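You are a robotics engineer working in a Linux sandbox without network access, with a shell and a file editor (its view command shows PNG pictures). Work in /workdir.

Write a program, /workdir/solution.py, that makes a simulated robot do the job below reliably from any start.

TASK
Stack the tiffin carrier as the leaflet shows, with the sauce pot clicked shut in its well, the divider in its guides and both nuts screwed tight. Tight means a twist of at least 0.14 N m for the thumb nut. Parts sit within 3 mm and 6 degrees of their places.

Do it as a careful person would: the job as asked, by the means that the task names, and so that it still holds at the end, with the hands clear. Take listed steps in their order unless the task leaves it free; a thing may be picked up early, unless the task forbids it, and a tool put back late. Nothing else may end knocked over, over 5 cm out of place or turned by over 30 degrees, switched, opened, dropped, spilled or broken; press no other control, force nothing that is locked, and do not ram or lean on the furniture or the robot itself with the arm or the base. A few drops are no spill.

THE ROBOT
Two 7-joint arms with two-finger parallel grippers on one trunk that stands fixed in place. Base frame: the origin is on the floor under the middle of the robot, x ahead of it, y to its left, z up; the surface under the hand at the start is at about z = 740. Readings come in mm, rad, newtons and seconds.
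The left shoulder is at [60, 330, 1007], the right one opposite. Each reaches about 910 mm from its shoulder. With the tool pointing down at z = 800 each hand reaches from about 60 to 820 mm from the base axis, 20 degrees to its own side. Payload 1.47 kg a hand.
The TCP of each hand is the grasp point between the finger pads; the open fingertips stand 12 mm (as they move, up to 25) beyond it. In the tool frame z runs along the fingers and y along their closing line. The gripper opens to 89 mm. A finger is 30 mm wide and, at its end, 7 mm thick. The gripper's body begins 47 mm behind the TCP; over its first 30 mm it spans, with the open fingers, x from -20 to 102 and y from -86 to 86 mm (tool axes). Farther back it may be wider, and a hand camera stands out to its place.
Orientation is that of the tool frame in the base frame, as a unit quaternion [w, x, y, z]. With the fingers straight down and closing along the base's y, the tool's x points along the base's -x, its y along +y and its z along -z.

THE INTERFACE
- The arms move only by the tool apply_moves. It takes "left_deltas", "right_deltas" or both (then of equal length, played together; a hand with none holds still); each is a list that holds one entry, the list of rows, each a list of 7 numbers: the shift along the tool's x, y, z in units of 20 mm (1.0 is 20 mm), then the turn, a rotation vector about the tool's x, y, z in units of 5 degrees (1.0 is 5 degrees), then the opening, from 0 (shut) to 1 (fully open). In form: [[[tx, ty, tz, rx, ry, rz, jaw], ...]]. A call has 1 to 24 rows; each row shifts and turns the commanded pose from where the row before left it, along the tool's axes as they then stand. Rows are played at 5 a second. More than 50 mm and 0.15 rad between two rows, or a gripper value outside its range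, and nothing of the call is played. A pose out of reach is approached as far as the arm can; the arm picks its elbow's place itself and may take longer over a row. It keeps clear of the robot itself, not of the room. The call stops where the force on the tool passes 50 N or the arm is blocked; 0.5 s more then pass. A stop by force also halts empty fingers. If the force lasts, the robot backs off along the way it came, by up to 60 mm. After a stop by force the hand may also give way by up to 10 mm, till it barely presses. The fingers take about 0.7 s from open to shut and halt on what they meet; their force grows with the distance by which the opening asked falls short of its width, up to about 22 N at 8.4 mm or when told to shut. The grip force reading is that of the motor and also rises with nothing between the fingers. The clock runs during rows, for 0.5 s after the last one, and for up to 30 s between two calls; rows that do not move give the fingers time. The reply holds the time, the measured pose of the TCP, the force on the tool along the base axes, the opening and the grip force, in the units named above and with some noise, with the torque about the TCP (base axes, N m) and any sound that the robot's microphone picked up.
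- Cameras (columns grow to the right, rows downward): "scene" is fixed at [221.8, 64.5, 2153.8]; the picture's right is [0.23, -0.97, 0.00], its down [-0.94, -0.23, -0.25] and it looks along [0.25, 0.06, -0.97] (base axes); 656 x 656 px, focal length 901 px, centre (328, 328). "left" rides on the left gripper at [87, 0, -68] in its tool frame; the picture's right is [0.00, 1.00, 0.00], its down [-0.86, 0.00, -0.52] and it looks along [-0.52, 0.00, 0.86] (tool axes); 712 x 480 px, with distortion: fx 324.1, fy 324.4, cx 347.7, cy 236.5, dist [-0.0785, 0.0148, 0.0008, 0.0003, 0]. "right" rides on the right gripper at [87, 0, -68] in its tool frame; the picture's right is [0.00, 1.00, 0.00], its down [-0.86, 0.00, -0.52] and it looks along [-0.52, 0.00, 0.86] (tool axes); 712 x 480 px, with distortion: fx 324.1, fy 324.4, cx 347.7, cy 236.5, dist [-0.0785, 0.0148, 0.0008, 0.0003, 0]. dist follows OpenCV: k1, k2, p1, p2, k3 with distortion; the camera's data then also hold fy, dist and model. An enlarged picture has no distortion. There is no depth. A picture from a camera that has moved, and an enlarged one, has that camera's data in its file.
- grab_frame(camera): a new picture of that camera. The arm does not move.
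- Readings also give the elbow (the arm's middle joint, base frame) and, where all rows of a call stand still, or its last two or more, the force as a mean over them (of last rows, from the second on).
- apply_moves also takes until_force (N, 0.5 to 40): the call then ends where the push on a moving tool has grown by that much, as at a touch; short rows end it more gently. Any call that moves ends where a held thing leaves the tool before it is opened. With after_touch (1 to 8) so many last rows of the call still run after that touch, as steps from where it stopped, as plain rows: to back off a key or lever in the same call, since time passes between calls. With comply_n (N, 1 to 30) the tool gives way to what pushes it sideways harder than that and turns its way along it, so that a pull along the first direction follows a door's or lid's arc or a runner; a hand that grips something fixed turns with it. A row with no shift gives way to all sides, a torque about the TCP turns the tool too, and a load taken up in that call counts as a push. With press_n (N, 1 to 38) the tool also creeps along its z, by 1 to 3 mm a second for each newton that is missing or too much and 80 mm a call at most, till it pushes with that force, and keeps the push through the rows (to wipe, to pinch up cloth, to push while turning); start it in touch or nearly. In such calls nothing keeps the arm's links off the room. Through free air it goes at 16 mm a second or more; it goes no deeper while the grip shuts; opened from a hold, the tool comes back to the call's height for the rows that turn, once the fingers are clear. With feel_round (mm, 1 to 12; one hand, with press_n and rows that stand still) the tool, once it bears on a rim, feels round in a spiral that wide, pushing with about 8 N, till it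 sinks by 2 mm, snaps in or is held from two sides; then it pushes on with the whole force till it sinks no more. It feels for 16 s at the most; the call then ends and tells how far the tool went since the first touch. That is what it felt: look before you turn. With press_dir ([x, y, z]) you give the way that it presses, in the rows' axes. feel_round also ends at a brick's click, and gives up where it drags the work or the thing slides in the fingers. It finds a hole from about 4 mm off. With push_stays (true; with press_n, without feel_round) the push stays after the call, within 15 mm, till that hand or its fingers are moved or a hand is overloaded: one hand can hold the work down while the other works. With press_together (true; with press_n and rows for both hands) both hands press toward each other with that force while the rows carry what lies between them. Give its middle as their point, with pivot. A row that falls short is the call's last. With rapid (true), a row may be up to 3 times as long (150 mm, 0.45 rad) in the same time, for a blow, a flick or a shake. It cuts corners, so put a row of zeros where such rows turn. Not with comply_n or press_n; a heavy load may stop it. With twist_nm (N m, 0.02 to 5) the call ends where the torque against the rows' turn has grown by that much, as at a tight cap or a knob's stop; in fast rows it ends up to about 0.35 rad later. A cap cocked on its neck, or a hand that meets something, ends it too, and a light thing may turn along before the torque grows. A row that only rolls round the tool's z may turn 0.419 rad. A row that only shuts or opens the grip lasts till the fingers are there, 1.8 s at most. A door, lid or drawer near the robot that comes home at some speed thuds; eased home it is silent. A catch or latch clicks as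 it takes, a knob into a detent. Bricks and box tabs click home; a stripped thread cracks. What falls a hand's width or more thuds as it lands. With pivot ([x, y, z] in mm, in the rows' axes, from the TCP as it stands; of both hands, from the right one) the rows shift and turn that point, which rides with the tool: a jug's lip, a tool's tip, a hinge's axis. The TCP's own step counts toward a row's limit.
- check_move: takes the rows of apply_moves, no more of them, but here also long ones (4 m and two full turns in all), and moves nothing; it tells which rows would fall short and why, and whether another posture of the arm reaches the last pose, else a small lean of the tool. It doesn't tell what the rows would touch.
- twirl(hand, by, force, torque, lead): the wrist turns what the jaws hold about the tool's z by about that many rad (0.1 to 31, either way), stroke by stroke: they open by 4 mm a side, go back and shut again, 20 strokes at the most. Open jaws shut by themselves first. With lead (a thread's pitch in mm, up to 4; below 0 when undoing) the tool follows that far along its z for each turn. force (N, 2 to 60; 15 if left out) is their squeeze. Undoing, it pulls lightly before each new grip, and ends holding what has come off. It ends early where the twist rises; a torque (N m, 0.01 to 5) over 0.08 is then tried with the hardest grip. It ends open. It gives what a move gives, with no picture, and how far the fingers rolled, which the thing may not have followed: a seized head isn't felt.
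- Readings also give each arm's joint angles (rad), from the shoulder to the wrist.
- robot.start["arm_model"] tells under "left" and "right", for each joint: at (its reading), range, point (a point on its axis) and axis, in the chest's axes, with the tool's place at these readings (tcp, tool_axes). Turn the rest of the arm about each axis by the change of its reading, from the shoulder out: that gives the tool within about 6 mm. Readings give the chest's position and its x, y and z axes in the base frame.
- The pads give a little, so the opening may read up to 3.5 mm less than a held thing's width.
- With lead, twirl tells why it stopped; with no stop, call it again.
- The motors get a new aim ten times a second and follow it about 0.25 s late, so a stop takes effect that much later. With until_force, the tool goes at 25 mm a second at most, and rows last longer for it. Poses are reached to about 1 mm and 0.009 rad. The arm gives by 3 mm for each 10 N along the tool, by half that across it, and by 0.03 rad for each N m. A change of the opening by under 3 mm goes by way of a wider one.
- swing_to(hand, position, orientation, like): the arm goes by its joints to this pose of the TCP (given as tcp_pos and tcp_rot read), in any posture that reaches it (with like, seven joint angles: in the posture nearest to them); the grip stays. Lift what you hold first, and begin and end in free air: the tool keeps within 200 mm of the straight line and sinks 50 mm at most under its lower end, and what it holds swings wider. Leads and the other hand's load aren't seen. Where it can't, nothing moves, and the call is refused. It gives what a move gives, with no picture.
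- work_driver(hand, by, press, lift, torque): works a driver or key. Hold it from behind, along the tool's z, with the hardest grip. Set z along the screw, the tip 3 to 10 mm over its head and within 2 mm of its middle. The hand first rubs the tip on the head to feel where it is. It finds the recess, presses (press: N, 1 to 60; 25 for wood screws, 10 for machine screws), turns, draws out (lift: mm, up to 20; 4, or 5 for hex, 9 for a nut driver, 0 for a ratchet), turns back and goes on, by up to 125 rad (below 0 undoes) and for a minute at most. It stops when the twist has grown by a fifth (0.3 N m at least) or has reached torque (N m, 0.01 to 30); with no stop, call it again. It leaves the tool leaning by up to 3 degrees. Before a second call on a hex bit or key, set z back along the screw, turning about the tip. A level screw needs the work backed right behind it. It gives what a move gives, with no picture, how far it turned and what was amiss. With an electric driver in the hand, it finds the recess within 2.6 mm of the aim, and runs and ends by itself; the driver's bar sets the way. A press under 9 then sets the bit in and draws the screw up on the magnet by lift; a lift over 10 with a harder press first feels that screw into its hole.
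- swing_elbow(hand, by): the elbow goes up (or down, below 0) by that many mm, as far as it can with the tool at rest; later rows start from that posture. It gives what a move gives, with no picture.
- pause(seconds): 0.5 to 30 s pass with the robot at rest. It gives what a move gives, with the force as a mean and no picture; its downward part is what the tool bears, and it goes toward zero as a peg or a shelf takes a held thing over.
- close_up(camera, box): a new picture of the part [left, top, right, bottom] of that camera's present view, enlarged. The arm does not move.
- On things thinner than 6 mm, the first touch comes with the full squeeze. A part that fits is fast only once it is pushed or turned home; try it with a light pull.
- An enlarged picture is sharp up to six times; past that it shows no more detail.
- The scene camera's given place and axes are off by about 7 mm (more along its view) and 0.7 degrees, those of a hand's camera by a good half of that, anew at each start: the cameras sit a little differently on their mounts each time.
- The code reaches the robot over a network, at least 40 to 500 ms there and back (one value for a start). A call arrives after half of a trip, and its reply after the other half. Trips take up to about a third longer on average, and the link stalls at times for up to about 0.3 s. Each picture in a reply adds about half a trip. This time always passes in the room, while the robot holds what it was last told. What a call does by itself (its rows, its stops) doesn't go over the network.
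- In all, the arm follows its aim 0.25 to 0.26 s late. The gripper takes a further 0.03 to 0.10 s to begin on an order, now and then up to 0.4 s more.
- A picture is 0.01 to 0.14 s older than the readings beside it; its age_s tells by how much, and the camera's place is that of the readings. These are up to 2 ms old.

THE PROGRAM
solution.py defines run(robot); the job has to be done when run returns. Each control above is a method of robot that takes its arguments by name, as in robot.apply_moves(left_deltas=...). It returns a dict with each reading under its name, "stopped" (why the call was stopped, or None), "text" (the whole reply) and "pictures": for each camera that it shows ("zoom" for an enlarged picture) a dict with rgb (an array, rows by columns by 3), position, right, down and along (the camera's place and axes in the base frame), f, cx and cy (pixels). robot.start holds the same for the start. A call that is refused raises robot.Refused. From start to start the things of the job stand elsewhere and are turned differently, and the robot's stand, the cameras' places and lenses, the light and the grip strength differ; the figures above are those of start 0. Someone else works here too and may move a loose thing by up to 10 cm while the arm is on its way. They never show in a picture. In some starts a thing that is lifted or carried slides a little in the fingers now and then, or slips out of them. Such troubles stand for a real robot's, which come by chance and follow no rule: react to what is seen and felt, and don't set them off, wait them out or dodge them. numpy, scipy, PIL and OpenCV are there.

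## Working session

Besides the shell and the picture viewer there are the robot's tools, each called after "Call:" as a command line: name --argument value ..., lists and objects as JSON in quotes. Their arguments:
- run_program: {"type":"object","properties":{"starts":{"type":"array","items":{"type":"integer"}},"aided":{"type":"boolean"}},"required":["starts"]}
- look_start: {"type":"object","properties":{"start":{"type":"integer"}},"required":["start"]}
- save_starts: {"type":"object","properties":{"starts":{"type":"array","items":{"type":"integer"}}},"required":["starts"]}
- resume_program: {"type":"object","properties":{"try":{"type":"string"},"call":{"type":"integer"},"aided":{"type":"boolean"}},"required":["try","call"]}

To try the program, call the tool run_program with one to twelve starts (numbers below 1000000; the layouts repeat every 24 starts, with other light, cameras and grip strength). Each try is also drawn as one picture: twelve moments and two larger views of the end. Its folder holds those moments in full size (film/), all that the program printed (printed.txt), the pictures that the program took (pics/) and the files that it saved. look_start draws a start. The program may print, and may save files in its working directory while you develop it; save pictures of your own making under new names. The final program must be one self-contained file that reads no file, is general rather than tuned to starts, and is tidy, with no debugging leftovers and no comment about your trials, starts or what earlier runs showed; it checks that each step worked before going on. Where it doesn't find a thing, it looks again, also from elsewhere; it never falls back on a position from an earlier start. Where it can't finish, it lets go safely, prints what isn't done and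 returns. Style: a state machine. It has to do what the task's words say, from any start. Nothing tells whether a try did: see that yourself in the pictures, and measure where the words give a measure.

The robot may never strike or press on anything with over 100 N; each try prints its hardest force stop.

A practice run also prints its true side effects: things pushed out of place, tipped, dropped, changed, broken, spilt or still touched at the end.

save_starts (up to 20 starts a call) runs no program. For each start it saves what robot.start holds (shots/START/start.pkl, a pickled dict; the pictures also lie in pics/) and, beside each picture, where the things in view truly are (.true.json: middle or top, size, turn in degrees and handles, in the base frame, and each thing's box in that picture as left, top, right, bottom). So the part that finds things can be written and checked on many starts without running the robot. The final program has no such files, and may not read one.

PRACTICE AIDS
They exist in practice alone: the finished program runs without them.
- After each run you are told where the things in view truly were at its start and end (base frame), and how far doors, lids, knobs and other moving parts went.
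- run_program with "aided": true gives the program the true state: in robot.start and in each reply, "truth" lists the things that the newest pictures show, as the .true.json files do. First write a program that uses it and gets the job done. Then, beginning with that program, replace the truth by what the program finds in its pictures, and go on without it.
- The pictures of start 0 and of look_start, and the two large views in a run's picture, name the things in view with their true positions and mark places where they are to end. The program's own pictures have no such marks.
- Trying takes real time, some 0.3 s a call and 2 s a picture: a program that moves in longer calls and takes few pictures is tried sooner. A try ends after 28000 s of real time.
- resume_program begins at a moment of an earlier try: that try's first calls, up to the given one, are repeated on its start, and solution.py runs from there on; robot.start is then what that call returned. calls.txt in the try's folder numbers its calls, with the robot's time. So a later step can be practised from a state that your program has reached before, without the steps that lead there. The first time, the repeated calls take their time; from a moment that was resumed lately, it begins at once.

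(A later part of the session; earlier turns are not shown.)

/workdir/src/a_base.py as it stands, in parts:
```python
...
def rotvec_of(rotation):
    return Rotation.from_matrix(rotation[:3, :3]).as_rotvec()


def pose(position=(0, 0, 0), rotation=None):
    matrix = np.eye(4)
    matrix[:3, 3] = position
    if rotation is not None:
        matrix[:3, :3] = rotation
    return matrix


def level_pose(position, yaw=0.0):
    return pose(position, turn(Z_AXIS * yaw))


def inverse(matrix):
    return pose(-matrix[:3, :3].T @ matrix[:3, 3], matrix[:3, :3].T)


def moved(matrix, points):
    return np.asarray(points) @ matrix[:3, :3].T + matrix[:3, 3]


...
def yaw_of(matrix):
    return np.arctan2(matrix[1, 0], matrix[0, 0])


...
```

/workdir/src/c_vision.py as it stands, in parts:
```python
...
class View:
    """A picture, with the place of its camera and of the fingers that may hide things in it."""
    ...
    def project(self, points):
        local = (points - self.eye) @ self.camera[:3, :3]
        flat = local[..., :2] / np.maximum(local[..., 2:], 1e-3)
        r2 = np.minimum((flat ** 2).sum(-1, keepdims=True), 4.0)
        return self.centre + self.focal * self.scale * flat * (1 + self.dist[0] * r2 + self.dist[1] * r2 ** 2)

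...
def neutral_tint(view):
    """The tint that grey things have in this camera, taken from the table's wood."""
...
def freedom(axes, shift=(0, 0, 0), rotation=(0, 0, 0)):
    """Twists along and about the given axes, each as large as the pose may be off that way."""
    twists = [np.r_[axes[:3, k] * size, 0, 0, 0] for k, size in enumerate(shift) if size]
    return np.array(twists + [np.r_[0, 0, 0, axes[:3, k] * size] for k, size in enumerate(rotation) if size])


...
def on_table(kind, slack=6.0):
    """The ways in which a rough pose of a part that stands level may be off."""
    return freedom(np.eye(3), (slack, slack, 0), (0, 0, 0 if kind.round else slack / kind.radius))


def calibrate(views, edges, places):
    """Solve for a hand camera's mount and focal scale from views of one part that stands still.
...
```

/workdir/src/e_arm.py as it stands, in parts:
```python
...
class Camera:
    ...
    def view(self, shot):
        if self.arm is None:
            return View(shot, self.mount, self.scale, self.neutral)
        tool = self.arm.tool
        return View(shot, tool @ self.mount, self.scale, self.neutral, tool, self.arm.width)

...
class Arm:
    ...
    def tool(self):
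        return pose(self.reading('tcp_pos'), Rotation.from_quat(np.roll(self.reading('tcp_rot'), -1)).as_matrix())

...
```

```bash
cd /workdir; cat src/d_room.py src/e_arm.py
```

```text
# ---------------------------------------------------------------------------------------- room

LOOSE_TOP = 48.0
LEAFLET_LEAN = 0.5


def hand_balls(opening):
    """The gripper, its camera and the wrist as balls (x, y, z, radius) in the tool's frame."""
    half, tip = opening / 2, tip_reach(opening)
    knee_y, knee_z = np.interp(opening, (0, 45, 89), (43, 60, 74)), np.interp(opening, (0, 45, 89), (-44, -50, -66))
    balls = [(0, 0, -68, 22), (-42, 0, -95, 23), (92, 0, -76, 19), (74, 0, -90, 8), (60, 0, -100, 8),
             (46, 0, -110, 8), (0, 0, -175, 46), (0, 0, -215, 46), (0, 0, -250, 46)]
    for side in (-1, 1):
        balls += [(x, side * (half + 4), tip - 4, 4.5) for x in (-11, 0, 11)]
        balls += [(x, side * (half + 6), tip - back, 6.5) for x in (-9, 0, 9) for back in (14, 24, 34)]
        balls += [(0, side * (half + 9), tip - 48, 13), (0, side * knee_y, knee_z, 13),
                  (0, side * (half + 9 + knee_y) / 2, (tip - 48 + knee_z) / 2, 12),
                  (0, side * 30, -68, 22), (0, side * 23, -95, 28), (0, side * 14, -130, 37)]
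    return np.array(balls, float)


def load_balls(kind, hold):
    """A held part as balls in the tool's frame."""
    balls = []
    for x, radius, top in kind.bulk:
        size = min(radius, max(top / 2, 6))
        spots = ring(radius - size, top / 2, 12) if radius > size + 2 else np.array([[0, 0, top / 2]])
        balls += [(*centre, size) for centre in moved(hold, spots + X_AXIS * x)]
    return np.array(balls)


class Room:
    """What a hand must keep clear of: the wall, the leaflet, loose things and the carrier."""
    CELL = 4.0

    def __init__(self):
        self.cells = grid_points(WORK_X, WORK_Y, TABLE_Z, self.CELL)
        self.taken = np.zeros(self.cells.shape[:2], bool)
        self.gap_to_loose = self.gap_to_tall = np.full(self.taken.shape, 1e3)
        self.wall_y = WORK_Y[1]
        self.pillars = np.zeros((0, 4))

    def _table(self, view):
        """Which cells the view shows, and which of them as bare table."""
        rgb = ndimage.uniform_filter(view.sample(view.project(self.cells)), (2, 2, 1))
        seen = view.shows(self.cells)
        return seen, seen & (view.likeness(rgb, 'table') > 0.3)

    def _gaps(self, mask):
        return ndimage.distance_transform_edt(~mask) * self.CELL - self.CELL / 2

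    def find_wall(self, view):
        seen, table = self._table(view)
        ys = self.cells[0, :, 1]
        ends = (seen.sum(0) > 15) & (table.sum(0) < 0.15 * seen.sum(0)) & (ys > view.eye[1])
        if ends.any():
            self.wall_y = ys[ends][0]

    def note(self, views, within=None):
        """Take over what these views show of the table, or only the part (middle, radius) of it."""
        seen, table = (np.any(maps, 0) for maps in zip(*map(self._table, views)))
        if within is not None:
            seen &= np.linalg.norm(self.cells[..., :2] - within[0][:2], axis=-1) < within[1]
        self.taken[seen] = ndimage.binary_opening(~table, np.ones((2, 2)))[seen]
        self.gap_to_loose = self._gaps(self.taken)

    def find_leaflet(self, views):
        """Mark the wide patches at the back of the table as tall."""
        seen, table = (np.any(maps, 0) for maps in zip(*map(self._table, views)))
        back = seen & ~table & (self.cells[..., 0] > 780) & (self.cells[..., 1] < self.wall_y - 30)
        back = np.pad(ndimage.binary_closing(back, np.ones((3, 3))), ((0, 30), (0, 0)), 'edge')
        tall = ndimage.binary_opening(back, np.ones((22, 36)))[:-30]
        self.gap_to_tall = self._gaps(np.maximum.accumulate(tall, 0))

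    def clear(self, kind, place, margin=9.0):
        """Forget the patch that this part covers, so that the fingers may go there."""
        for x, radius, _ in kind.bulk:
            middle = moved(place, [x, 0, 0])
            self.taken &= np.linalg.norm(self.cells[..., :2] - middle[:2], axis=-1) > radius + margin
        self.gap_to_loose = self._gaps(self.taken)

    def set_carrier(self, frame, stacked):
        """Let the frame and the parts on it, given as (kind, pose), stand in the way."""
        self.pillars = np.array([(*moved(place, [x, 0, 0])[:2], radius, place[2, 3] + top)
                                 for kind, place in [(FRAME, frame), *stacked] for x, radius, top in kind.bulk])

    def _lookup(self, gaps, x, y):
        rows = np.clip(np.rint((x - WORK_X[0]) / self.CELL).astype(int), 0, gaps.shape[0] - 1)
        columns = np.clip(np.rint((y - WORK_Y[0]) / self.CELL).astype(int), 0, gaps.shape[1] - 1)
        return gaps[rows, columns]

    def free_round(self, points):
        """The width of bare table round each point."""
        x, y = points[..., 0], points[..., 1]
        gaps = [self._lookup(self.gap_to_loose, x, y), self.wall_y - y]
        gaps += [np.hypot(x - px, y - py) - radius for px, py, radius, _ in self.pillars]
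        return np.minimum.reduce(gaps)

    def clearance(self, tools, balls, loose=True, lowest_pillar=0.0):
        """The least gap between these balls, at each of the tool's poses, and the room."""
        x, y, z = np.concatenate([moved(tool, balls[:, :3]) for tool in tools]).T
        radii = np.tile(balls[:, 3], len(tools))
        gaps = [self.wall_y - y, self._lookup(self.gap_to_tall, x - LEAFLET_LEAN * (z - TABLE_Z), y)]
        if loose:
            gaps.append(np.maximum(self._lookup(self.gap_to_loose, x, y), z - TABLE_Z - LOOSE_TOP))
        for px, py, radius, top in self.pillars[self.pillars[:, 3] > lowest_pillar]:
            beside, above = np.hypot(x - px, y - py) - radius, z - top
            gaps.append(np.hypot(np.maximum(beside, 0), np.maximum(above, 0)))
        return float((np.minimum.reduce(gaps) - radii).min())


# ---------------------------------------------------------------------------------------- arms

FULL_OPENING = 89.0
CRUISE_Z = 1025.0
LONGEST_REACH = 641.0
JOINT_AXES = np.array([Z_AXIS, Y_AXIS] * 3 + [Z_AXIS])
FLANGE_TO_TOOL = np.diag([-1.0, -1.0, 1.0])


def euler_zyz(rotation):
    return np.array([np.arctan2(rotation[1, 2], rotation[0, 2]), np.arccos(np.clip(rotation[2, 2], -1, 1)),
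                     np.arctan2(rotation[2, 1], -rotation[2, 0])])


class Linkage:
    """The kinematics of one arm, from the robot's own model of it."""

    def __init__(self, model, chest):
        place, points, axes = np.eye(4), [], []
        for point, axis, angle in zip(np.array(model['point']), unit(np.array(model['axis'])), model['at']):
            points.append(moved(place, point))
            axes.append(place[:3, :3] @ axis)
            place = place @ pose(point - turn(-angle * axis) @ point, turn(-angle * axis))
        self.shoulder = np.array(chest) + points[1]
        self.upper, self.fore = points[3] - points[1], points[5] - points[3]
        self.hand = moved(place, model['tcp']) - points[5]
        self.signs = np.sign((np.array(axes) * JOINT_AXES).sum(1))
        self.low, self.high = np.array(model['range']).T
        self.outward = np.sign(self.shoulder[1])

    def forward(self, joints):
        """The tool's pose, and the middles of the elbow's and the wrist's housings."""
        turns = list(itertools.accumulate(map(turn, JOINT_AXES * (self.signs * joints)[:, None]), np.matmul))
        elbow = self.shoulder + turns[2] @ self.upper
        wrist = elbow + turns[3] @ self.fore
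        housings = [elbow + 100 * self.outward * turns[3][:, 1], wrist + 50 * self.outward * turns[4][:, 1]]
        return pose(wrist + turns[5] @ self.hand, turns[6] @ FLANGE_TO_TOOL), np.array(housings)

    def stretch(self, tool):
        """About how far the wrist is from the shoulder at this pose."""
        along = tool[:3, 2]
        way = tool[:3, 3] - self.hand[2] * along - self.shoulder
        level = unit(way * [1, 1, 0])
        return np.linalg.norm(way + self.hand[0] * unit(level - (level @ along) * along))

    def solve(self, tool, swivel):
        """The postures that reach a pose with the elbow swung in from the top by `swivel`."""
        if self.stretch(tool) > LONGEST_REACH + 4:
            return []
        along, upper, fore = tool[:3, 2], np.linalg.norm(self.upper), np.linalg.norm(self.fore)
        way = tool[:3, 3] - self.hand[2] * along - self.shoulder
        forearm = unit(way * [1, 1, 0])
        for _ in range(10):
            wrist = way + self.hand[0] * unit(forearm - (forearm @ along) * along)
            length, ray = min(np.linalg.norm(wrist), upper + fore - 1), unit(wrist)
            up = unit(Z_AXIS - ray[2] * ray)
            bend = np.cos(swivel) * up - np.sin(swivel) * self.outward * np.cross(up, ray)
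            share = (upper ** 2 - fore ** 2 + length ** 2) / (2 * length)
            elbow = share * ray + np.sqrt(max(upper ** 2 - share ** 2, 0)) * bend
            hinge = np.cross(bend, ray)
            forearm = turn(-hinge * np.arctan2(self.fore[0], self.fore[2])) @ unit(wrist - elbow)
        spine = turn(-hinge * np.arctan2(self.upper[0], self.upper[2])) @ unit(elbow)
        upper_arm = np.column_stack([np.cross(hinge, spine), hinge, spine])
        bent = np.arctan2(forearm @ upper_arm[:, 0], forearm @ spine) % (2 * np.pi)
        at_wrist = euler_zyz((upper_arm @ turn(Y_AXIS * bent)).T @ tool[:3, :3] @ FLANGE_TO_TOOL)
        if np.linalg.norm(wrist) > LONGEST_REACH or at_wrist[1] < 0.25 or abs(at_wrist[0]) > 1.8:
            return []
        at_shoulder = euler_zyz(upper_arm)
        mirrored = wrap(at_shoulder * [1, -1, 1] + [np.pi, 0, np.pi])
        postures = [self.signs * np.r_[first, bent, at_wrist] for first in (at_shoulder, mirrored)]
        return [q for q in postures if (q > self.low + 0.2).all() and (q < self.high - 0.2).all()]


class Camera:
    """One of the robot's cameras: where it sits, how it renders colour, and its pictures."""

    def __init__(self, robot, name, arm=None):
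        self.robot, self.name, self.arm = robot, name, arm
        self.shot = robot.start['pictures'][name]
        given = pose(self.shot['position'], np.column_stack([self.shot[k] for k in ('right', 'down', 'along')]))
        self.mount = inverse(arm.tool) @ given if arm else given
        self.scale, self.neutral, self.calibrated = 1.0, (0.0, 0.0), False
        self.neutral = neutral_tint(self.view(self.shot))

    def view(self, shot):
        if self.arm is None:
            return View(shot, self.mount, self.scale, self.neutral)
        tool = self.arm.tool
        return View(shot, tool @ self.mount, self.scale, self.neutral, tool, self.arm.width)

    def wide(self):
        if self.arm:
            self.arm.rest()
        return self.view(self.robot.grab_frame(camera=self.name)['pictures'][self.name])

    def close(self, points, margin):
        """An enlarged picture of these points with `margin` mm round them."""
        if self.arm:
            self.arm.rest()
        whole = self.view(self.shot)
        pixels = whole.project(points)
        spare = margin * whole.focal[0] / np.maximum(whole.depth(points), 30)[:, None]
        low, high = np.maximum((pixels - spare).min(0), 0), np.minimum((pixels + spare).max(0), whole.size)
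        size = whole.size * np.clip(((high - low) / whole.size).max(), 1 / 6, 1)
        corner = np.clip((low + high - size) / 2, 0, whole.size - size)
        box = [int(round(value)) for value in (*corner, *(corner + size))]
        return self.view(self.robot.close_up(camera=self.name, box=box)['pictures']['zoom'])

    def of(self, kind, place, margin=8.0):
        """An enlarged picture of a part."""
        eye = (self.arm.tool @ self.mount if self.arm else self.mount)[:3, 3]
        points = np.vstack([edge.points for edge in kind.edges(moved(inverse(place), eye))])
        return self.close(moved(place, points), margin)


@dataclass
class Readings:
    """The robot's newest readings, shared by both arms."""
    values: dict


class Arm:
    """One arm with its gripper and camera."""

    def __init__(self, robot, side, readings, room):
        self.robot, self.side, self.readings, self.room = robot, side, readings, room
        self.linkage = Linkage(robot.start['arm_model'][side], robot.start['chest position'])
        self.swivels = (30 * DEG, 50 * DEG) if side == 'left' else (0.0, -20 * DEG)
        self.opening = FULL_OPENING
        self.load = None
        self.at_rest = True
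        self.camera = Camera(robot, side, self)

    def reading(self, name):
        return np.array(self.readings.values[f'{self.side}_{name}'], float)

    @property
    def tool(self):
        return pose(self.reading('tcp_pos'), Rotation.from_quat(np.roll(self.reading('tcp_rot'), -1)).as_matrix())

    @property
    def width(self):
        return float(self.reading('width'))

    @property
    def balls(self):
        hand = hand_balls(max(self.width, self.opening))
        return hand if self.load is None else np.vstack([hand, load_balls(*self.load)])

    def call(self, control, **arguments):
        """Use one of the robot's controls, keep its readings, and return why it stopped, if it did."""
        try:
            reply = getattr(self.robot, control)(**arguments)
        except self.robot.Refused as refusal:
            raise Trouble(f'the {self.side} arm refused a move: {refusal}') from None
        self.readings.values, self.at_rest = reply, control == 'pause'
        return reply['stopped']

    def rest(self):
        if not self.at_rest:
            self.call('pause', seconds=0.5)

    def force(self, seconds=0.6):
        """The mean force on the tool at rest, along the base's axes."""
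        self.call('pause', seconds=seconds)
        return self.reading('mean force')

    def play(self, path, **options):
        """Move through these poses, one row each; return why the move stopped, if it did."""
        rows = []
        for before, after in zip([self.tool, *path], path):
            step = inverse(before) @ after
            row = [*(step[:3, 3] / 20), *(rotvec_of(step) / (5 * DEG)), self.opening / FULL_OPENING]
            rows.append([float(value) for value in row])
        for first in range(0, len(rows), 24):
            stop = self.call('apply_moves', **{f'{self.side}_deltas': [rows[first:first + 24]]}, **options)
            if stop:
                return stop
        return None

    def line(self, goal, step, start=None):
        start = self.tool if start is None else start
        count = max(np.linalg.norm(goal[:3, 3] - start[:3, 3]) / step,
                    np.linalg.norm(rotvec_of(inverse(start) @ goal)) / min(0.12, 0.01 * step), 1)
        count = int(np.ceil(count))
        return [between(start, goal, (k + 1) / count) for k in range(count)]

    def glide(self, *goals, step=25.0):
        """Move along straight lines through free air."""
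        path = []
        for goal in goals:
            path += self.line(goal, step, path[-1] if path else None)
        stop = self.play(path)
        if stop:
            raise Trouble(f'the {self.side} hand was stopped: {stop}')

    def settle(self, goal, tolerance=0.25, step=15.0):
        """Go to a pose, and correct what the arm falls short by."""
        for _ in range(5):
            self.glide(goal, step=step)
            self.rest()
            error = inverse(goal) @ self.tool
            if np.linalg.norm(error[:3, 3]) < tolerance and np.linalg.norm(rotvec_of(error)) < tolerance / 80:
                return

    def grip(self, opening):
        self.opening = float(np.clip(opening, 0, FULL_OPENING))
        self.play([self.tool] * 3)

    def wall_gap(self, joints):
        return self.room.wall_y - 45 - self.linkage.forward(joints)[1][:, 1].max()

    def posture(self, tool):
        """Joint angles for a pose that keep the arm off the wall, near the present ones; or None."""
        now = self.reading('joint angles')
        for swivel in self.swivels:
            postures = [q for q in self.linkage.solve(tool, swivel) if self.wall_gap(q) > 22]
            if postures:
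                return min(postures, key=lambda q: np.abs(q - now)[:3].sum() + 2 * (q[1] < 0))
        return None

    def column(self, tool):
        """Poses from this one up to cruising height, drawn in as far as the arm's reach demands."""
        poses = [tool]
        limit = max(self.linkage.stretch(tool), LONGEST_REACH - 12)
        while poses[-1][2, 3] < CRUISE_Z - 1:
            higher = raised(poses[-1], min(25.0, CRUISE_Z - poses[-1][2, 3]))
            while self.linkage.stretch(higher) > limit + 2:
                higher = shifted(higher, 2 * unit((self.linkage.shoulder - higher[:3, 3]) * [1, 1, 0]))
            poses.append(higher)
        return poses

    def rise(self):
        poses = self.column(self.tool)[1:]
        if poses:
            self.glide(*poses, step=30)

    def _swing_is_safe(self, start, end):
        postures = [start + share * (end - start) for share in np.linspace(0, 1, 25)]
        tools = [self.linkage.forward(q)[0] for q in postures]
        ends = [min(self.room.clearance([tool], self.balls) for tool in (tools[0], tools[-1])),
                min(self.wall_gap(q) for q in (start, end))]
        places = np.array([tool[:3, 3] for tool in tools])
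        strays = np.linalg.norm(places - np.linspace(places[0], places[-1], len(places)), axis=1)
        return (self.room.clearance(tools, self.balls) > min(25, ends[0] - 3) and strays.max() < 120
                and min(map(self.wall_gap, postures)) > min(15, ends[1] - 3)
                and places[:, 2].min() > min(places[0, 2], places[-1, 2]) - 35)

    def _route(self, start, end, depth=0):
        """Postures to swing through from one to another, each swing checked against the room."""
        if self._swing_is_safe(start, end):
            return [end]
        halfway = self.linkage.forward((start + end) / 2)[0]
        first, last = (self.linkage.forward(q)[0][:3, 3] for q in (start, end))
        middle = (first + last) / 2
        middle[2] = max(middle[2], CRUISE_Z)
        for share in (0.0, 0.5, 1.0) if depth < 3 else ():
            via = self.posture(pose(middle + share * ([480, 0.5 * self.linkage.shoulder[1], 1060] - middle),
                                    halfway[:3, :3]))
            before = None if via is None else self._route(start, via, depth + 1)
            after = None if before is None else self._route(via, end, depth + 1)
            if after is not None:
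                return before + after
        return None

    def swing(self, goal):
        """Go to a pose through free air by the joints."""
        end = self.posture(goal)
        route = None if end is None else self._route(self.reading('joint angles'), end)
        if route is None:
            raise Trouble(f'the {self.side} arm has no clear way to {np.round(goal[:3, 3])}')
        for joints in route:
            tool = goal if joints is end else self.linkage.forward(joints)[0]
            stop = self.call('swing_to', hand=self.side, position=tool[:3, 3].tolist(), like=joints.tolist(),
                             orientation=np.roll(Rotation.from_matrix(tool[:3, :3]).as_quat(), 1).tolist())
            if stop:
                raise Trouble(f'the {self.side} arm was stopped: {stop}')

    def travel(self, goal):
        """Rise, swing over and come down to a pose."""
        self.rise()
        column = self.column(goal)
        self.swing(column[-1])
        if len(column) > 1:
            self.glide(*column[-2::-1], step=30)
```

View /workdir/start0/pics/000_scene.png

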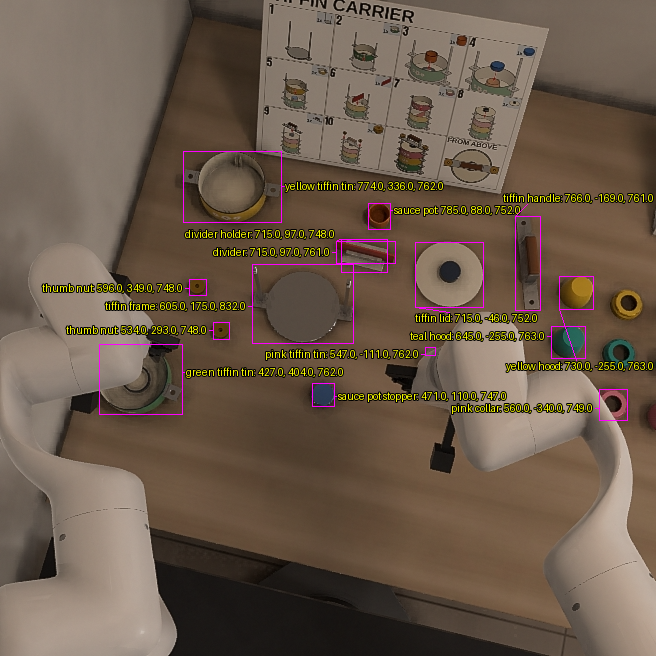

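```bash
cd /workdir; cat dev/tdet.py dev/tik.py solution.py; ls runs runs/006_start0 runs/006_start0/pics | head -80; python3 -c "
import json
d=json.load(open('shots/0/pics/000_scene.true.json'))
for t in (d if isinstance(d,list) else d.get('things',d)): print(t)
"
```

```text
import sys,pickle,json,time
src=''.join(open(f'/workdir/src/{n}.py').read() for n in('a_base','b_parts','c_vision')); exec(src)
NAMES={'tiffin frame':FRAME,'green tiffin tin':GREEN_TIN,'yellow tiffin tin':YELLOW_TIN,'pink tiffin tin':PINK_TIN,'divider':DIVIDER,'sauce pot':POT,'sauce pot stopper':STOPPER,'tiffin lid':LID,'tiffin handle':HANDLE,'thumb nut':NUT}
def given(p): return pose(p['position'],np.array([p['right'],p['down'],p['along']]).T)
def neutral_of(view):
    plan=Plan(view,TABLE_Z,8); t=log_tint(plan.rgb[plan.seen]); t=t[(t[:,0]>0.08)&(t[:,0]<0.5)&(t[:,1]<-0.08)&(t[:,1]>-0.5)]
    m=np.median(t,0); m=np.median(t[np.linalg.norm(t-m,axis=1)<0.06],0); return m-TABLE_TINT
def truth(s):
    th={}
    for c in('scene','left','right'):
        for t in json.load(open(f'/workdir/shots/{s}/pics/000_{c}.true.json'))['things']:
            if t['name'] in NAMES: th[(t['name'],tuple(t['centre']))]=t
    return list(th.values())
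if __name__=='__main__':
  for s in range(24):
    d=pickle.load(open(f'shots/{s}/start.pkl','rb')); th=truth(s); out=[]
    for c in('scene','left','right'):
        p=d['pictures'][c]; tool=None
        if c!='scene': q=d[c+'_tcp_rot']; tool=pose(d[c+'_tcp_pos'],Rotation.from_quat(q[1:]+q[:1]).as_matrix())
        v=View(p,given(p),tool=tool,opening=89); v.neutral=neutral_of(v)
        for n,k in NAMES.items():
            f=spot(v,k); ts=[t for t in th if t['name']==n]
            for t in ts:
                m=[P for P in f if np.linalg.norm(P[:2,3]-t['centre'][:2])<35]
                vis=v.shows(np.array(t['centre'][:2]+[755.])+ring(k.radius,0)).all()
                if not m and vis: out.append(f'{c[0]}:miss {k.name}')
                for P in m:
                    e=wrap(yaw_of(P)/DEG-t['yaw'],180)
                    if not k.round and abs(e)>5: out.append(f'{c[0]}:yaw {k.name} {e:.0f}')
            for P in f:
                if not any(np.linalg.norm(P[:2,3]-t['centre'][:2])<35 for t in ts): out.append(f'{c[0]}:FALSE {k.name} {P[:2,3].round()}')
    print(s,'; '.join(out))
import pickle,time
exec(''.join(open(f'/workdir/src/{n}.py').read() for n in('a_base','b_parts','c_vision','d_room','e_arm')))
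class Fake:
    def __init__(s,n): s.start=pickle.load(open(f'/workdir/shots/{n}/start.pkl','rb'))
if __name__=='__main__':
  for n in range(24):
    r=Fake(n); room=Room(); rd=Readings(r.start); L=Arm(r,'left',rd,room); R=Arm(r,'right',rd,room)
    room.find_wall(L.camera.view(L.camera.shot)); print(n,room.wall_y,round(L.wall_gap(L.reading('joint angles'))),end='; ')
  for a in (L,R):
    T=a.linkage.forward(a.reading('joint angles'))[0]; print(np.round(T-a.tool,2)[:3].ravel())
    for p,h,l in(([600,170,950],90,0),([780,0,780],0,30),([300,a.linkage.shoulder[1],1050],120,0)):
        G=pose(p,tool_down(h*DEG,l*DEG,0)); t=time.time(); q=a.posture(G)
        print(None if q is None else (np.round(q,2),np.abs(a.linkage.forward(q)[0]-G).max().round(3),a.wall_gap(q).round()),round(time.time()-t,4))
import numpy as np, pickle, json
from scipy.spatial.transform import Rotation as Rot
def pose(r,h):
    q=r[h+'_tcp_rot']; T=np.eye(4); T[:3,:3]=Rot.from_quat([q[1],q[2],q[3],q[0]]).as_matrix(); T[:3,3]=r[h+'_tcp_pos']; return T
def mk(p,R):
    T=np.eye(4);T[:3,:3]=R;T[:3,3]=p;return T
def rz(d): return Rot.from_euler('z',d,degrees=True).as_matrix()
def rx(d): return Rot.from_euler('x',d,degrees=True).as_matrix()
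def ry(d): return Rot.from_euler('y',d,degrees=True).as_matrix()
DOWN=np.diag([-1.,1,-1])
def down(yaw): return rz(yaw)@DOWN
def rows(T0,T1,jaw,step=45,turn=0.13,n=None):
    rv=Rot.from_matrix(T0[:3,:3].T@T1[:3,:3]).as_rotvec(); d=T1[:3,3]-T0[:3,3]
    n=n or max(1,int(np.ceil(max(np.linalg.norm(d)/step,np.linalg.norm(rv)/turn))))
    out=[]
    for i in range(n):
        R=T0[:3,:3]@Rot.from_rotvec(rv*i/n).as_matrix()
        out.append([float(x) for x in (*(R.T@d/n/20),*(np.degrees(rv/n)/5),jaw)])
    return out
class Bot:
    def __init__(s,robot):
        s.robot=robot; s.r=robot.start; s.jaw={'left':1.,'right':1.}; s.log=[]
        if 'left_tcp_pos' not in s.r: s.r=robot.pause(seconds=0.5)
    def T(s,h): return pose(s.r,h)
    def play(s,h,rs,**k):
        for i in range(0,len(rs),24):
            s.r=s.robot.apply_moves(**{h+'_deltas':[rs[i:i+24]]},**k)
            if s.r['stopped']: print('STOP',s.r['stopped']); break
        return s.r
    def go(s,h,p=None,R=None,jaw=None,step=45,turn=0.13,**k):
        T0=s.T(h); T1=mk(T0[:3,3] if p is None else p,T0[:3,:3] if R is None else R)
        if jaw is not None: s.jaw[h]=jaw
        s.play(h,rows(T0,T1,s.jaw[h],step,turn),**k)
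        T=s.T(h)
        print('go',h,np.round(T1[:3,3],1),'err',np.round(T[:3,3]-T1[:3,3],2),np.round(np.degrees(Rot.from_matrix(T[:3,:3]@T1[:3,:3].T).as_rotvec()),2),'w',s.r[h+'_width'],'F',s.r[h+'_wrist_force'],'q',s.r[h+'_joint angles'],'t',s.r['t'])
        return s.r
    def grip(s,h,j):
        s.jaw[h]=j; s.play(h,[[0,0,0,0,0,0,j]]*2); print('grip',j,s.r[h+'_width'],s.r[h+'_grasp_force'])
    def shot(s,cam,box=None,tag=''):
        r=s.robot.grab_frame(camera=cam) if box is None else s.robot.close_up(camera=cam,box=[int(b) for b in box])
        p=r['pictures'][cam if box is None else 'zoom']
        p=dict(p); p['cam']=cam; p['tag']=tag; p['T']={h:s.T(h) for h in('left','right')}; p['w']={h:s.r[h+'_width'] for h in('left','right')}
        s.log.append(p); return p
    def save(s): pickle.dump(s.log,open('log.pkl','wb'))
def proj(p,X):
    d=np.asarray(X,float)-p['position']; z=d@p['along']
    x=d@p['right']/z; y=d@p['down']/z
    if 'dist' in p:
        k1,k2,p1,p2,k3=p['dist']; r2=x*x+y*y; g=1+k1*r2+k2*r2*r2+k3*r2**3
        x,y=x*g+2*p1*x*y+p2*(r2+2*x*x),y*g+p1*(r2+2*y*y)+2*p2*x*y
    return np.stack([p['cx']+p['f']*x,p['cy']+p.get('fy',p['f'])*y],-1)
SH={'left':np.array([60,330,1007.]),'right':np.array([60,-330,1007.])}
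def posture(h,T):
    z=T[:3,2]; base=T[:3,3]-247*z; f=base-SH[h]; f[2]=-50; f/=np.linalg.norm(f)
    for _ in range(12):
        n=f-(f@z)*z; n/=np.linalg.norm(n); W=base-76*n; d=W-SH[h]; L=np.linalg.norm(d); e=d/L
        up=np.array([0,0,1.])-e[2]*e; up/=np.linalg.norm(up); Lc=min(L,648.7)
        a=(297.7**2-351.2**2+Lc**2)/(2*Lc); E=SH[h]+a*e+np.sqrt(max(297.7**2-a*a,0))*up
        g=(W-E)/np.linalg.norm(W-E); gu=up-(up@g)*g; gu/=np.linalg.norm(gu)
        f=np.cos(0.2225)*g-np.sin(0.2225)*gu
    return L,np.arctan2(np.cross(n,T[:3,0])@z,n@T[:3,0]),E
def head(phi,tilt=0,az=0):
    """camera side points to heading phi; fingertips lean by tilt toward azimuth az"""
    return rz(az)@ry(-tilt)@rz(-az)@rz(phi)@np.diag([1.,-1,-1])
def fly(b,h,p,R,jaw=None,settle=1,**k):
    T0=b.T(h); T1=mk(p,R)
    if jaw is not None: b.jaw[h]=jaw
    z0,z1=T0[:3,2],R[:,2]; c=np.cross(z0,z1); s=np.linalg.norm(c); sw=c/max(s,1e-9)*np.arctan2(s,z0@z1)
    M=(Rot.from_rotvec(sw).as_matrix()@T0[:3,:3]).T@R; tw=np.arctan2(M[1,0],M[0,0])
    q7=b.r[h+'_joint angles'][6]*(1 if h=='right' else -1); L,roll,E=posture(h,T1)
    tw+=2*np.pi*np.round((roll-q7-tw)/(2*np.pi))
    d=T1[:3,3]-T0[:3,3]; n=max(1,int(np.ceil(max(np.linalg.norm(d)/45,np.hypot(np.linalg.norm(sw),tw)/0.14))))
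    Ts=[mk(T0[:3,3]+d*i/n,Rot.from_rotvec(sw*i/n).as_matrix()@T0[:3,:3]@rz(np.degrees(tw)*i/n)) for i in range(n+1)]
    rs=[rows(a,c,b.jaw[h],n=1)[0] for a,c in zip(Ts,Ts[1:])]+[[0,0,0,0,0,0,b.jaw[h]]]*settle
    b.play(h,rs,**k); T=b.T(h)
    print('fly',h,np.round(p,1),'L',round(L),'roll',round(roll,2),'err',np.round(T[:3,3]-T1[:3,3],1),np.round(np.degrees(Rot.from_matrix(T[:3,:3]@R.T).as_rotvec()),2),'q',np.round(b.r[h+'_joint angles'],2),'E',np.round(b.r[h+'_elbow']),np.round(E),'t',b.r['t'])
def camnom(T):
    R=T[:3,:3]; return dict(position=T[:3,3]+R@[87,0,-68],right=R@[0,1,0],down=R@[-0.857,0,-0.5155],along=R@[-0.5155,0,0.857],f=324.1,cx=347.7,cy=236.5)
def look(b,h,X,rad,tag=''):
    c=camnom(b.T(h)); u=proj(c,X); d=(np.array(X)-c['position'])@c['along']; r=max(rad*324/d,40)
    return b.shot(h,[max(u[0]-r*1.48,0),max(u[1]-r,0),min(u[0]+r*1.48,712),min(u[1]+r,480)],tag)
def fk(m,q,chest=np.array([0,0,1007.])):
    P=np.array(m['point'])+chest;A=np.array(m['axis']);A/=np.linalg.norm(A,axis=1)[:,None]
    dq=np.array(q)-m['at'];Rr=np.eye(3);t=np.zeros(3);P0=[];A0=[]
    for i in range(7):
        P0.append(Rr@P[i]+t);A0.append(Rr@A[i])
        Ri=Rot.from_rotvec(A[i]*dq[i]).as_matrix()
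        t=Rr@(P[i]-Ri@P[i])+t;Rr=Rr@Ri
    return np.array(P0),np.array(A0),mk(Rr@(m['tcp']+chest)+t,Rr@np.array(m['tool_axes']).T)
def ik(m,T,q0,elbow_y=None,n=200):
    q=np.array(q0,float)
    for _ in range(n):
        P,A,F=fk(m,q); e=np.r_[T[:3,3]-F[:3,3],200*Rot.from_matrix(T[:3,:3]@F[:3,:3].T).as_rotvec()]
        J=np.vstack([np.cross(A,F[:3,3]-P).T,200*A.T])
        if elbow_y is not None:
            Je=np.cross(A,P[3]-P)[:,1]*(np.arange(7)<3); J=np.vstack([J,0.3*Je]); e=np.r_[e,0.3*(elbow_y-P[3][1])]
        dq=J.T@np.linalg.solve(J@J.T+25*np.eye(len(e)),e); q+=dq*min(1,0.2/np.abs(dq).max())
        if np.abs(e).max()<0.01: break
    return q
def quat(R): x,y,z,w=Rot.from_matrix(R).as_quat(); return [float(w),float(x),float(y),float(z)]
def run(robot):
    import sys; sys.stdout=open('out.txt','w',buffering=1)
    b=Bot(robot); h='left'; m=robot.start['arm_model']
    def st(tag): print(tag,b.r['t'],b.r['stopped'],b.r[h+'_tcp_pos'],b.r[h+'_tcp_rot'],b.r[h+'_joint angles'],b.r[h+'_elbow'])
    fly(b,'right',[330,-450,1050],head(120))
    T=b.T(h); q=ik(m[h],T,b.r[h+'_joint angles'],150); print(q); st('a')
    b.r=robot.swing_to(hand=h,position=list(T[:3,3]),orientation=quat(T[:3,:3]),like=list(q)); st('swing_to'); print(b.r['text'][:300])
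    b.r=robot.swing_elbow(hand=h,by=25); st('elbow up')
    b.r=robot.swing_elbow(hand=h,by=-25); st('elbow down')
    def views(tag,X,rad,vs,h):
        X=np.array(X,float)
        for phi,dz,off,tilt,az in vs:
            R=head(phi,tilt,az); p=X+np.array([0,0,dz])+R[:,0]*off; p[:2]-=R[:2,2]*dz
            fly(b,h,p,R); T0=b.T(h)
            if h=='left' and b.r['left_elbow'][1]>240:
                b.r=robot.swing_elbow(hand=h,by=-25); st('elbow down'); T0=b.T(h)
            b.r=robot.pause(seconds=1); T1=b.T(h); pic=look(b,h,X,rad,tag); pic['q']=b.r[h+'_joint angles']
            b.r=robot.pause(seconds=0.5); T2=b.T(h); R=T2[:3,:3]
            F=fk(m[h],b.r[h+'_joint angles'])[2]
            print('   settle',np.round(T1[:3,3]-T0[:3,3],1),np.round(T2[:3,3]-T1[:3,3],1),'cam',np.round(R.T@(pic['position']-T2[:3,3]),2),np.round(R.T@pic['along'],4),'fk',np.round(F[:3,3]-T2[:3,3],1))
    V=[(150,150,0,0,0),(150,150,20,20,0),(90,150,0,0,0),(90,150,30,20,90),(30,100,40,0,0),(30,200,0,15,-60),(-40,150,0,0,0),(-90,120,30,0,0),(-90,150,0,20,-60),(-150,200,0,0,0)]
    fly(b,h,[430,100,1050],head(150))
    views('pink',[547,-111,775],95,[(a-42,d,o,t,z-42) for a,d,o,t,z in V],h)
    fly(b,h,[400,100,1050],head(-150))
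    fly(b,h,[350,250,1050],head(-150))
    views('pink',[547,-111,775],95,[(a+20,d,o,t,z) for a,d,o,t,z in V],'right')
    b.save()
runs:
003_start0
004_start0
005_start0
006_start0

runs/006_start0:
calls.txt
film
film.png
log.pkl
out.txt
pics
printed.txt
solution.py

runs/006_start0/pics:
000_left.json
000_left.png
000_right.json
000_right.png
000_scene.json
000_scene.png
016_zoom.json
016_zoom.png
020_zoom.json
020_zoom.png
025_zoom.json
025_zoom.png
030_zoom.json
030_zoom.png
035_zoom.json
035_zoom.png
040_zoom.json
040_zoom.png
045_zoom.json
045_zoom.png
050_zoom.json
050_zoom.png
056_zoom.json
056_zoom.png
061_zoom.json
061_zoom.png
068_zoom.json
068_zoom.png
073_zoom.json
073_zoom.png
078_zoom.json
078_zoom.png
083_zoom.json
083_zoom.png
088_zoom.json
088_zoom.png
092_zoom.json
092_zoom.png
097_zoom.json
097_zoom.png
102_zoom.json
102_zoom.png
106_zoom.json
106_zoom.png
111_zoom.json
111_zoom.png
{'name': 'tiffin frame', 'centre': [605.0, 175.0, 832.0], 'size': [162.0, 120.0, 184.0], 'yaw': -86.0, 'tilt': 0, 'foot_top_z': [740.0, 924.0], 'box': [252, 264, 353, 343]}
{'name': 'green tiffin tin', 'centre': [427.0, 404.0, 762.0], 'size': [160.0, 113.0, 45.0], 'yaw': -100.0, 'tilt': 0, 'foot_top_z': [740.0, 785.0], 'box': [99, 344, 182, 414]}
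{'name': 'yellow tiffin tin', 'centre': [774.0, 336.0, 762.0], 'size': [160.0, 113.0, 45.0], 'yaw': -87.0, 'tilt': 0, 'foot_top_z': [740.0, 785.0], 'box': [183, 151, 281, 222]}
{'name': 'pink tiffin tin', 'centre': [547.0, -111.0, 762.0], 'size': [160.0, 113.0, 45.0], 'yaw': -106.0, 'tilt': 0, 'foot_top_z': [740.0, 785.0], 'box': [425, 347, 435, 355]}
{'name': 'divider', 'centre': [715.0, 97.0, 761.0], 'size': [98.0, 3.0, 34.0], 'yaw': -91.0, 'tilt': 0, 'foot_top_z': [744.0, 778.0], 'box': [336, 241, 395, 263]}
{'name': 'sauce pot', 'centre': [785.0, 88.0, 752.0], 'size': [36.0, 36.0, 25.0], 'yaw': -12.0, 'tilt': 0, 'foot_top_z': [740.0, 765.0], 'box': [368, 203, 390, 229]}
{'name': 'tiffin lid', 'centre': [715.0, -46.0, 752.0], 'size': [112.0, 112.0, 24.0], 'yaw': -97.0, 'tilt': 0, 'foot_top_z': [740.0, 764.0], 'box': [415, 242, 483, 307]}
{'name': 'tiffin handle', 'centre': [766.0, -169.0, 761.0], 'size': [162.0, 24.0, 43.0], 'yaw': 16.0, 'tilt': 0, 'foot_top_z': [740.0, 783.0], 'box': [515, 216, 540, 310]}
{'name': 'sauce pot stopper', 'centre': [471.0, 110.0, 747.0], 'size': [36.0, 36.0, 15.0], 'yaw': 154.0, 'tilt': 0, 'foot_top_z': [740.0, 755.0], 'box': [312, 383, 334, 406]}
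{'name': 'thumb nut', 'centre': [534.0, 293.0, 748.0], 'size': [25.0, 25.0, 17.0], 'yaw': -172.0, 'tilt': 0, 'foot_top_z': [740.0, 757.0], 'box': [213, 322, 229, 339]}
{'name': 'thumb nut', 'centre': [596.0, 349.0, 748.0], 'size': [25.0, 25.0, 17.0], 'yaw': -76.0, 'tilt': 0, 'foot_top_z': [740.0, 757.0], 'box': [189, 279, 206, 295]}
{'name': 'pink hood', 'centre': [560.0, -255.0, 763.0], 'size': [48.0, 48.0, 46.0], 'yaw': -90.0, 'tilt': 0, 'foot_top_z': [740.0, 786.0]}
{'name': 'teal hood', 'centre': [645.0, -255.0, 763.0], 'size': [48.0, 48.0, 46.0], 'yaw': -90.0, 'tilt': 0, 'foot_top_z': [740.0, 786.0], 'box': [551, 326, 585, 358]}
{'name': 'divider holder', 'centre': [715.0, 97.0, 748.0], 'size': [70.0, 40.0, 16.0], 'yaw': -91.0, 'tilt': 0, 'foot_top_z': [740.0, 756.0], 'box': [341, 239, 387, 272]}
{'name': 'pink collar', 'centre': [560.0, -340.0, 749.0], 'size': [49.0, 49.0, 19.0], 'yaw': -90.0, 'tilt': 0, 'foot_top_z': [740.0, 759.0], 'box': [599, 389, 627, 420]}
{'name': 'yellow hood', 'centre': [730.0, -255.0, 763.0], 'size': [48.0, 48.0, 46.0], 'yaw': -90.0, 'tilt': 0, 'foot_top_z': [740.0, 786.0], 'box': [559, 276, 593, 309]}
```

```bash
cd /workdir; cat > dev/tcal.py <<'E'
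import pickle,time,sys
exec(''.join(open(f'/workdir/src/{n}.py').read() for n in('a_base','b_parts','c_vision')))
np.set_printoptions(precision=2,suppress=True,linewidth=160)
def given(p): return pose(p['position'],np.array([p['right'],p['down'],p['along']]).T)
log=pickle.load(open('runs/006_start0/log.pkl','rb'))
st=pickle.load(open('shots/0/start.pkl','rb'))
for cam in('left','right'):
    p0=st['pictures'][cam]; v0=View(p0,given(p0)); neu=neutral_tint(v0)
    pics=[p for p in log if p['cam']==cam]
    q=st[cam+'_tcp_rot']; T0=pose(st[cam+'_tcp_pos'],Rotation.from_quat(q[1:]+q[:1]).as_matrix())
    m0=inverse(T0)@given(p0)
    views=[View(p,p['T'][cam]@m0,1.0,neu,p['T'][cam],p['w'][cam]) for p in pics]
    guess=level_pose([547,-111,740],-106*DEG); places=[]
    for v in views:
        t=time.time(); P,sc=fit([v],tin_edges,guess,on_table(PINK_TIN,10)); places.append(P)
        print(cam,P[:3,3],round(yaw_of(P)/DEG,2),round(sc,2),round(time.time()-t,2))
    t=time.time(); mount,scale,place,ag=calibrate(views,tin_edges,places)
    print('cal',(inverse(m0)@mount)[:3,3],rotvec_of(inverse(m0)@mount)/DEG,scale,place[:3,3],yaw_of(place)/DEG,ag,time.time()-t)
    for v in views:
        v.camera=v.tool@mount; v.scale=scale
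        P,sc=fit([v],tin_edges,place,on_table(PINK_TIN,3),freedom(np.eye(3),(3,3,3),(0,0,.03)))
        print(cam,P[:3,3]-place[:3,3],round(yaw_of(P)/DEG,2),round(sc,2))
E
python3 dev/tcal.py
```

```text
left [ 542.24 -112.34  740.  ] -105.82 0.73 0.14
left [ 541.49 -111.38  740.  ] -105.72 0.55 0.11
left [ 544.13 -108.13  740.  ] -105.91 0.7 0.11
left [ 544.36 -108.24  740.  ] -105.91 0.73 0.11
left [ 549.45 -108.94  740.  ] -105.86 0.6 0.11
left [ 548.86 -108.16  740.  ] -105.87 0.72 0.11
left [ 550.77 -112.65  740.  ] -105.8 0.8 0.11
left [ 547.96 -116.3   740.  ] -105.83 0.72 0.11
left [ 549.41 -114.12  740.  ] -105.82 0.62 0.11
left [ 544.26 -115.93  740.  ] -105.68 0.73 0.11
cal [4.29 2.05 0.2 ] [ 0.32 -0.07  0.12] 1.0025254636171272 [ 546.53 -111.9   738.61] -105.96792964359052 0.6798780487804879 0.0801544189453125
left [ 0.2  -0.39  0.13] -105.87 0.8
left [ 0.58 -0.83 -0.76] -106.02 0.83
left [-0.29  0.07  0.13] -105.99 0.8
left [ 0.16  0.43 -0.03] -106.1 0.79
left [-0.2  -0.01 -0.55] -105.97 0.83
left [-0.61 -0.02 -2.11] -105.93 0.94
left [ 0.14  1.5  -1.9 ] -105.96 0.93
left [-0.31 -0.42 -0.13] -105.86 0.76
left [ 0.51  0.28 -1.77] -106.09 0.95
left [ 0.32  0.32 -2.11] -105.93 0.99
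right [ 540.04 -113.65  740.  ] -106.38 0.63 0.1
right [ 538.16 -112.12  740.  ] -106.11 0.59 0.1
right [ 542.42 -106.47  740.  ] -106.3 0.7 0.09
right [ 542.22 -107.4   740.  ] -106.27 0.74 0.09
right [ 549.34 -103.4   740.  ] -106.4 0.6 0.09
right [ 548.27 -104.77  740.  ] -106.11 0.73 0.1
right [ 552.16 -112.15  740.  ] -106.37 0.6 0.11
right [ 550.81 -118.11  740.  ] -106.09 0.59 0.16
right [ 550.71 -115.65  740.  ] -105.91 0.78 0.16
right [ 544.44 -117.71  740.  ] -106.31 0.71 0.16
cal [1.92 7.62 3.05] [ 0.63  0.13 -0.18] 0.9999164280083068 [ 546.47 -111.53  738.78] -105.99206489038706 0.5091463414634146 0.11791682243347168
right [ 0.66 -0.57 -0.56] -106.02 0.73
right [ 2.03 -0.67 -0.86] -105.78 0.7
right [ 0.63 -1.53 -1.24] -105.93 0.82
right [ 0.14 -0.03 -1.02] -106.09 0.76
right [ 0.34  0.96 -0.09] -105.82 0.72
right [-0.27 -1.31 -0.88] -105.97 0.81
right [-1.09 -0.14 -0.54] -106.09 0.81
right [-0.35  0.37 -1.68] -106.12 0.82
right [ 0.16  0.12 -1.15] -105.79 0.77
right [ 0.01 -0.33 -0.58] -105.98 0.84
```

```bash
cd /workdir; cat > dev/ov.py <<'E'
def overlay(view, items, raw=None, zoom=1):
    img=np.clip((view.rgb if raw is None else np.asarray(raw,np.float32))*1.6,0,255).astype(np.uint8)[:,:,::-1].copy()
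    if zoom!=1: img=cv2.resize(img,None,fx=zoom,fy=zoom,interpolation=cv2.INTER_CUBIC)
    for n,(edges,place) in enumerate(items):
        pts=edges if isinstance(edges,np.ndarray) else np.vstack([g.points for g in edges(moved(inverse(place),view.eye))])
        for u in (view.project(moved(place,pts))+0.5)*zoom-0.5:
            if np.all(np.abs(u)<5000): cv2.circle(img,(int(round(u[0]*8)),int(round(u[1]*8))),8,[(0,0,255),(0,255,0),(255,128,0),(0,255,255)][n%4],-1,cv2.LINE_AA,3)
    return img
def sheet(imgs,name,cols=2,w=None):
    if w: imgs=[cv2.resize(i,(w,int(i.shape[0]*w/i.shape[1])),interpolation=cv2.INTER_AREA) for i in imgs]
    H=max(i.shape[0] for i in imgs); W=max(i.shape[1] for i in imgs)
    rows=-(-len(imgs)//cols); S=np.zeros((rows*H,cols*W,3),np.uint8)
    for k,i in enumerate(imgs): S[k//cols*H:k//cols*H+i.shape[0],k%cols*W:k%cols*W+i.shape[1]]=i
    cv2.imwrite(name,S)
E
cat > dev/tcal.py <<'E'
import pickle,time,sys
exec(''.join(open(f'/workdir/src/{n}.py').read() for n in('a_base','b_parts','c_vision'))+open('dev/ov.py').read())
np.set_printoptions(precision=2,suppress=True,linewidth=160)
def given(p): return pose(p['position'],np.array([p['right'],p['down'],p['along']]).T)
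log=pickle.load(open('runs/006_start0/log.pkl','rb'))
st=pickle.load(open('shots/0/start.pkl','rb'))
for cam in('left','right'):
    p0=st['pictures'][cam]; v0=View(p0,given(p0)); neu=neutral_tint(v0)
    pics=[p for p in log if p['cam']==cam]
    q=st[cam+'_tcp_rot']; T0=pose(st[cam+'_tcp_pos'],Rotation.from_quat(q[1:]+q[:1]).as_matrix())
    m0=inverse(T0)@given(p0)
    views=[View(p,p['T'][cam]@m0,1.0,neu,p['T'][cam],p['w'][cam]) for p in pics]
    guess=level_pose([547,-111,740],-106*DEG); places=[]
    for v in views:
        t=time.time(); P,sc=fit([v],tin_edges,guess,on_table(PINK_TIN,10)); 
        P,sc=fit([v],tin_edges,P,on_table(PINK_TIN,2),freedom(np.eye(3),(5,5,5),(.01,.01,.03)));places.append(P)
        print(cam,P[:3,3],round(yaw_of(P)/DEG,2),round(sc,2),round(time.time()-t,2))
    t=time.time(); mount,scale,place,ag=calibrate(views,tin_edges,places)
    print('cal',(inverse(m0)@mount)[:3,3],rotvec_of(inverse(m0)@mount)/DEG,scale,place[:3,3],yaw_of(place)/DEG,ag,time.time()-t)
    for v in views:
        v.camera=v.tool@mount; v.scale=scale
        P,sc=fit([v],tin_edges,place,on_table(PINK_TIN,3),freedom(np.eye(3),(3,3,3),(0,0,.03)))
        print(cam,P[:3,3]-place[:3,3],round(yaw_of(P)/DEG,2),round(sc,2))
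    if cam=='left': sheet([overlay(views[k],[(tin_edges,place)],pics[k]['rgb']) for k in (0,1,5,9)],'dev/o.png')
E
python3 dev/tcal.py
```

```text
left [ 542.14 -112.97  738.72] -105.92 0.8 0.4
left [ 542.71 -113.22  737.43] -106.03 0.78 0.34
left [ 543.86 -108.37  738.98] -105.92 0.78 0.33
left [ 544.72 -108.9   739.26] -105.92 0.77 0.32
left [ 548.26 -108.38  738.44] -105.55 0.79 0.34
left [ 548.05 -108.36  738.74] -105.83 0.76 0.35
left [ 550.49 -112.74  739.75] -105.73 0.81 0.38
left [ 548.42 -116.44  739.71] -105.92 0.77 0.34
left [ 549.4  -115.03  737.94] -106.11 0.95 0.34
left [ 543.41 -116.04  739.91] -105.92 0.73 0.34
cal [ 4.33  1.84 -0.4 ] [ 0.22 -0.07  0.02] 1.0021918502302176 [ 546.53 -111.92  738.85] -105.89494262863663 0.7103658536585366 0.11750984191894531
left [ 0.33 -0.28 -1.1 ] -105.87 0.85
left [ 0.32 -0.41 -0.29] -105.89 0.83
left [-0.22  0.23  0.5 ] -105.91 0.81
left [ 0.13  0.84 -2.17] -105.94 0.96
left [ 0.06 -0.12 -0.08] -105.86 0.82
left [-0.51  0.22 -1.78] -105.85 0.96
left [ 0.19  1.38 -1.47] -105.86 0.93
left [ 0.9   1.32 -1.89] -105.76 0.96
left [ 0.47  0.41 -1.36] -105.99 0.95
left [ 0.21  0.33 -1.81] -105.9 0.97
right [ 541.63 -113.78  737.95] -106.55 0.79 0.31
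right [ 540.34 -112.34  738.38] -105.54 0.71 0.31
right [ 542.49 -106.9   740.17] -106.45 0.71 0.31
right [ 542.03 -107.74  739.21] -106.15 0.79 0.3
right [ 548.83 -104.49  738.78] -106.11 0.7 0.31
right [ 548.53 -105.11  740.45] -106.14 0.63 0.31
right [ 551.37 -111.5   738.02] -106.15 0.82 0.31
right [ 550.47 -116.64  738.18] -106.04 0.82 0.31
right [ 550.11 -115.76  739.57] -105.91 0.77 0.33
right [ 544.9  -117.83  739.  ] -106.36 0.81 0.3
cal [2.78 7.43 3.17] [ 0.6  -0.09 -0.07] 0.9993440860876878 [ 546.48 -111.62  738.64] -106.13479595992362 0.5286585365853659 0.12406659126281738
right [ 0.7  -0.48 -0.53] -106.11 0.74
right [ 1.85 -0.66 -0.7 ] -105.99 0.71
right [ 0.31 -1.3  -0.95] -106.37 0.8
right [-0.03  0.09 -0.9 ] -106.25 0.77
right [0.38 1.12 0.06] -106.04 0.72
right [-0.33 -1.17 -0.9 ] -106.2 0.8
right [-1.01 -0.09 -0.38] -106.24 0.8
right [-0.3   0.34 -1.45] -106.29 0.83
right [ 0.18  0.16 -1.01] -105.94 0.77
right [-0.01 -0.31 -0.5 ] -106.2 0.82
```

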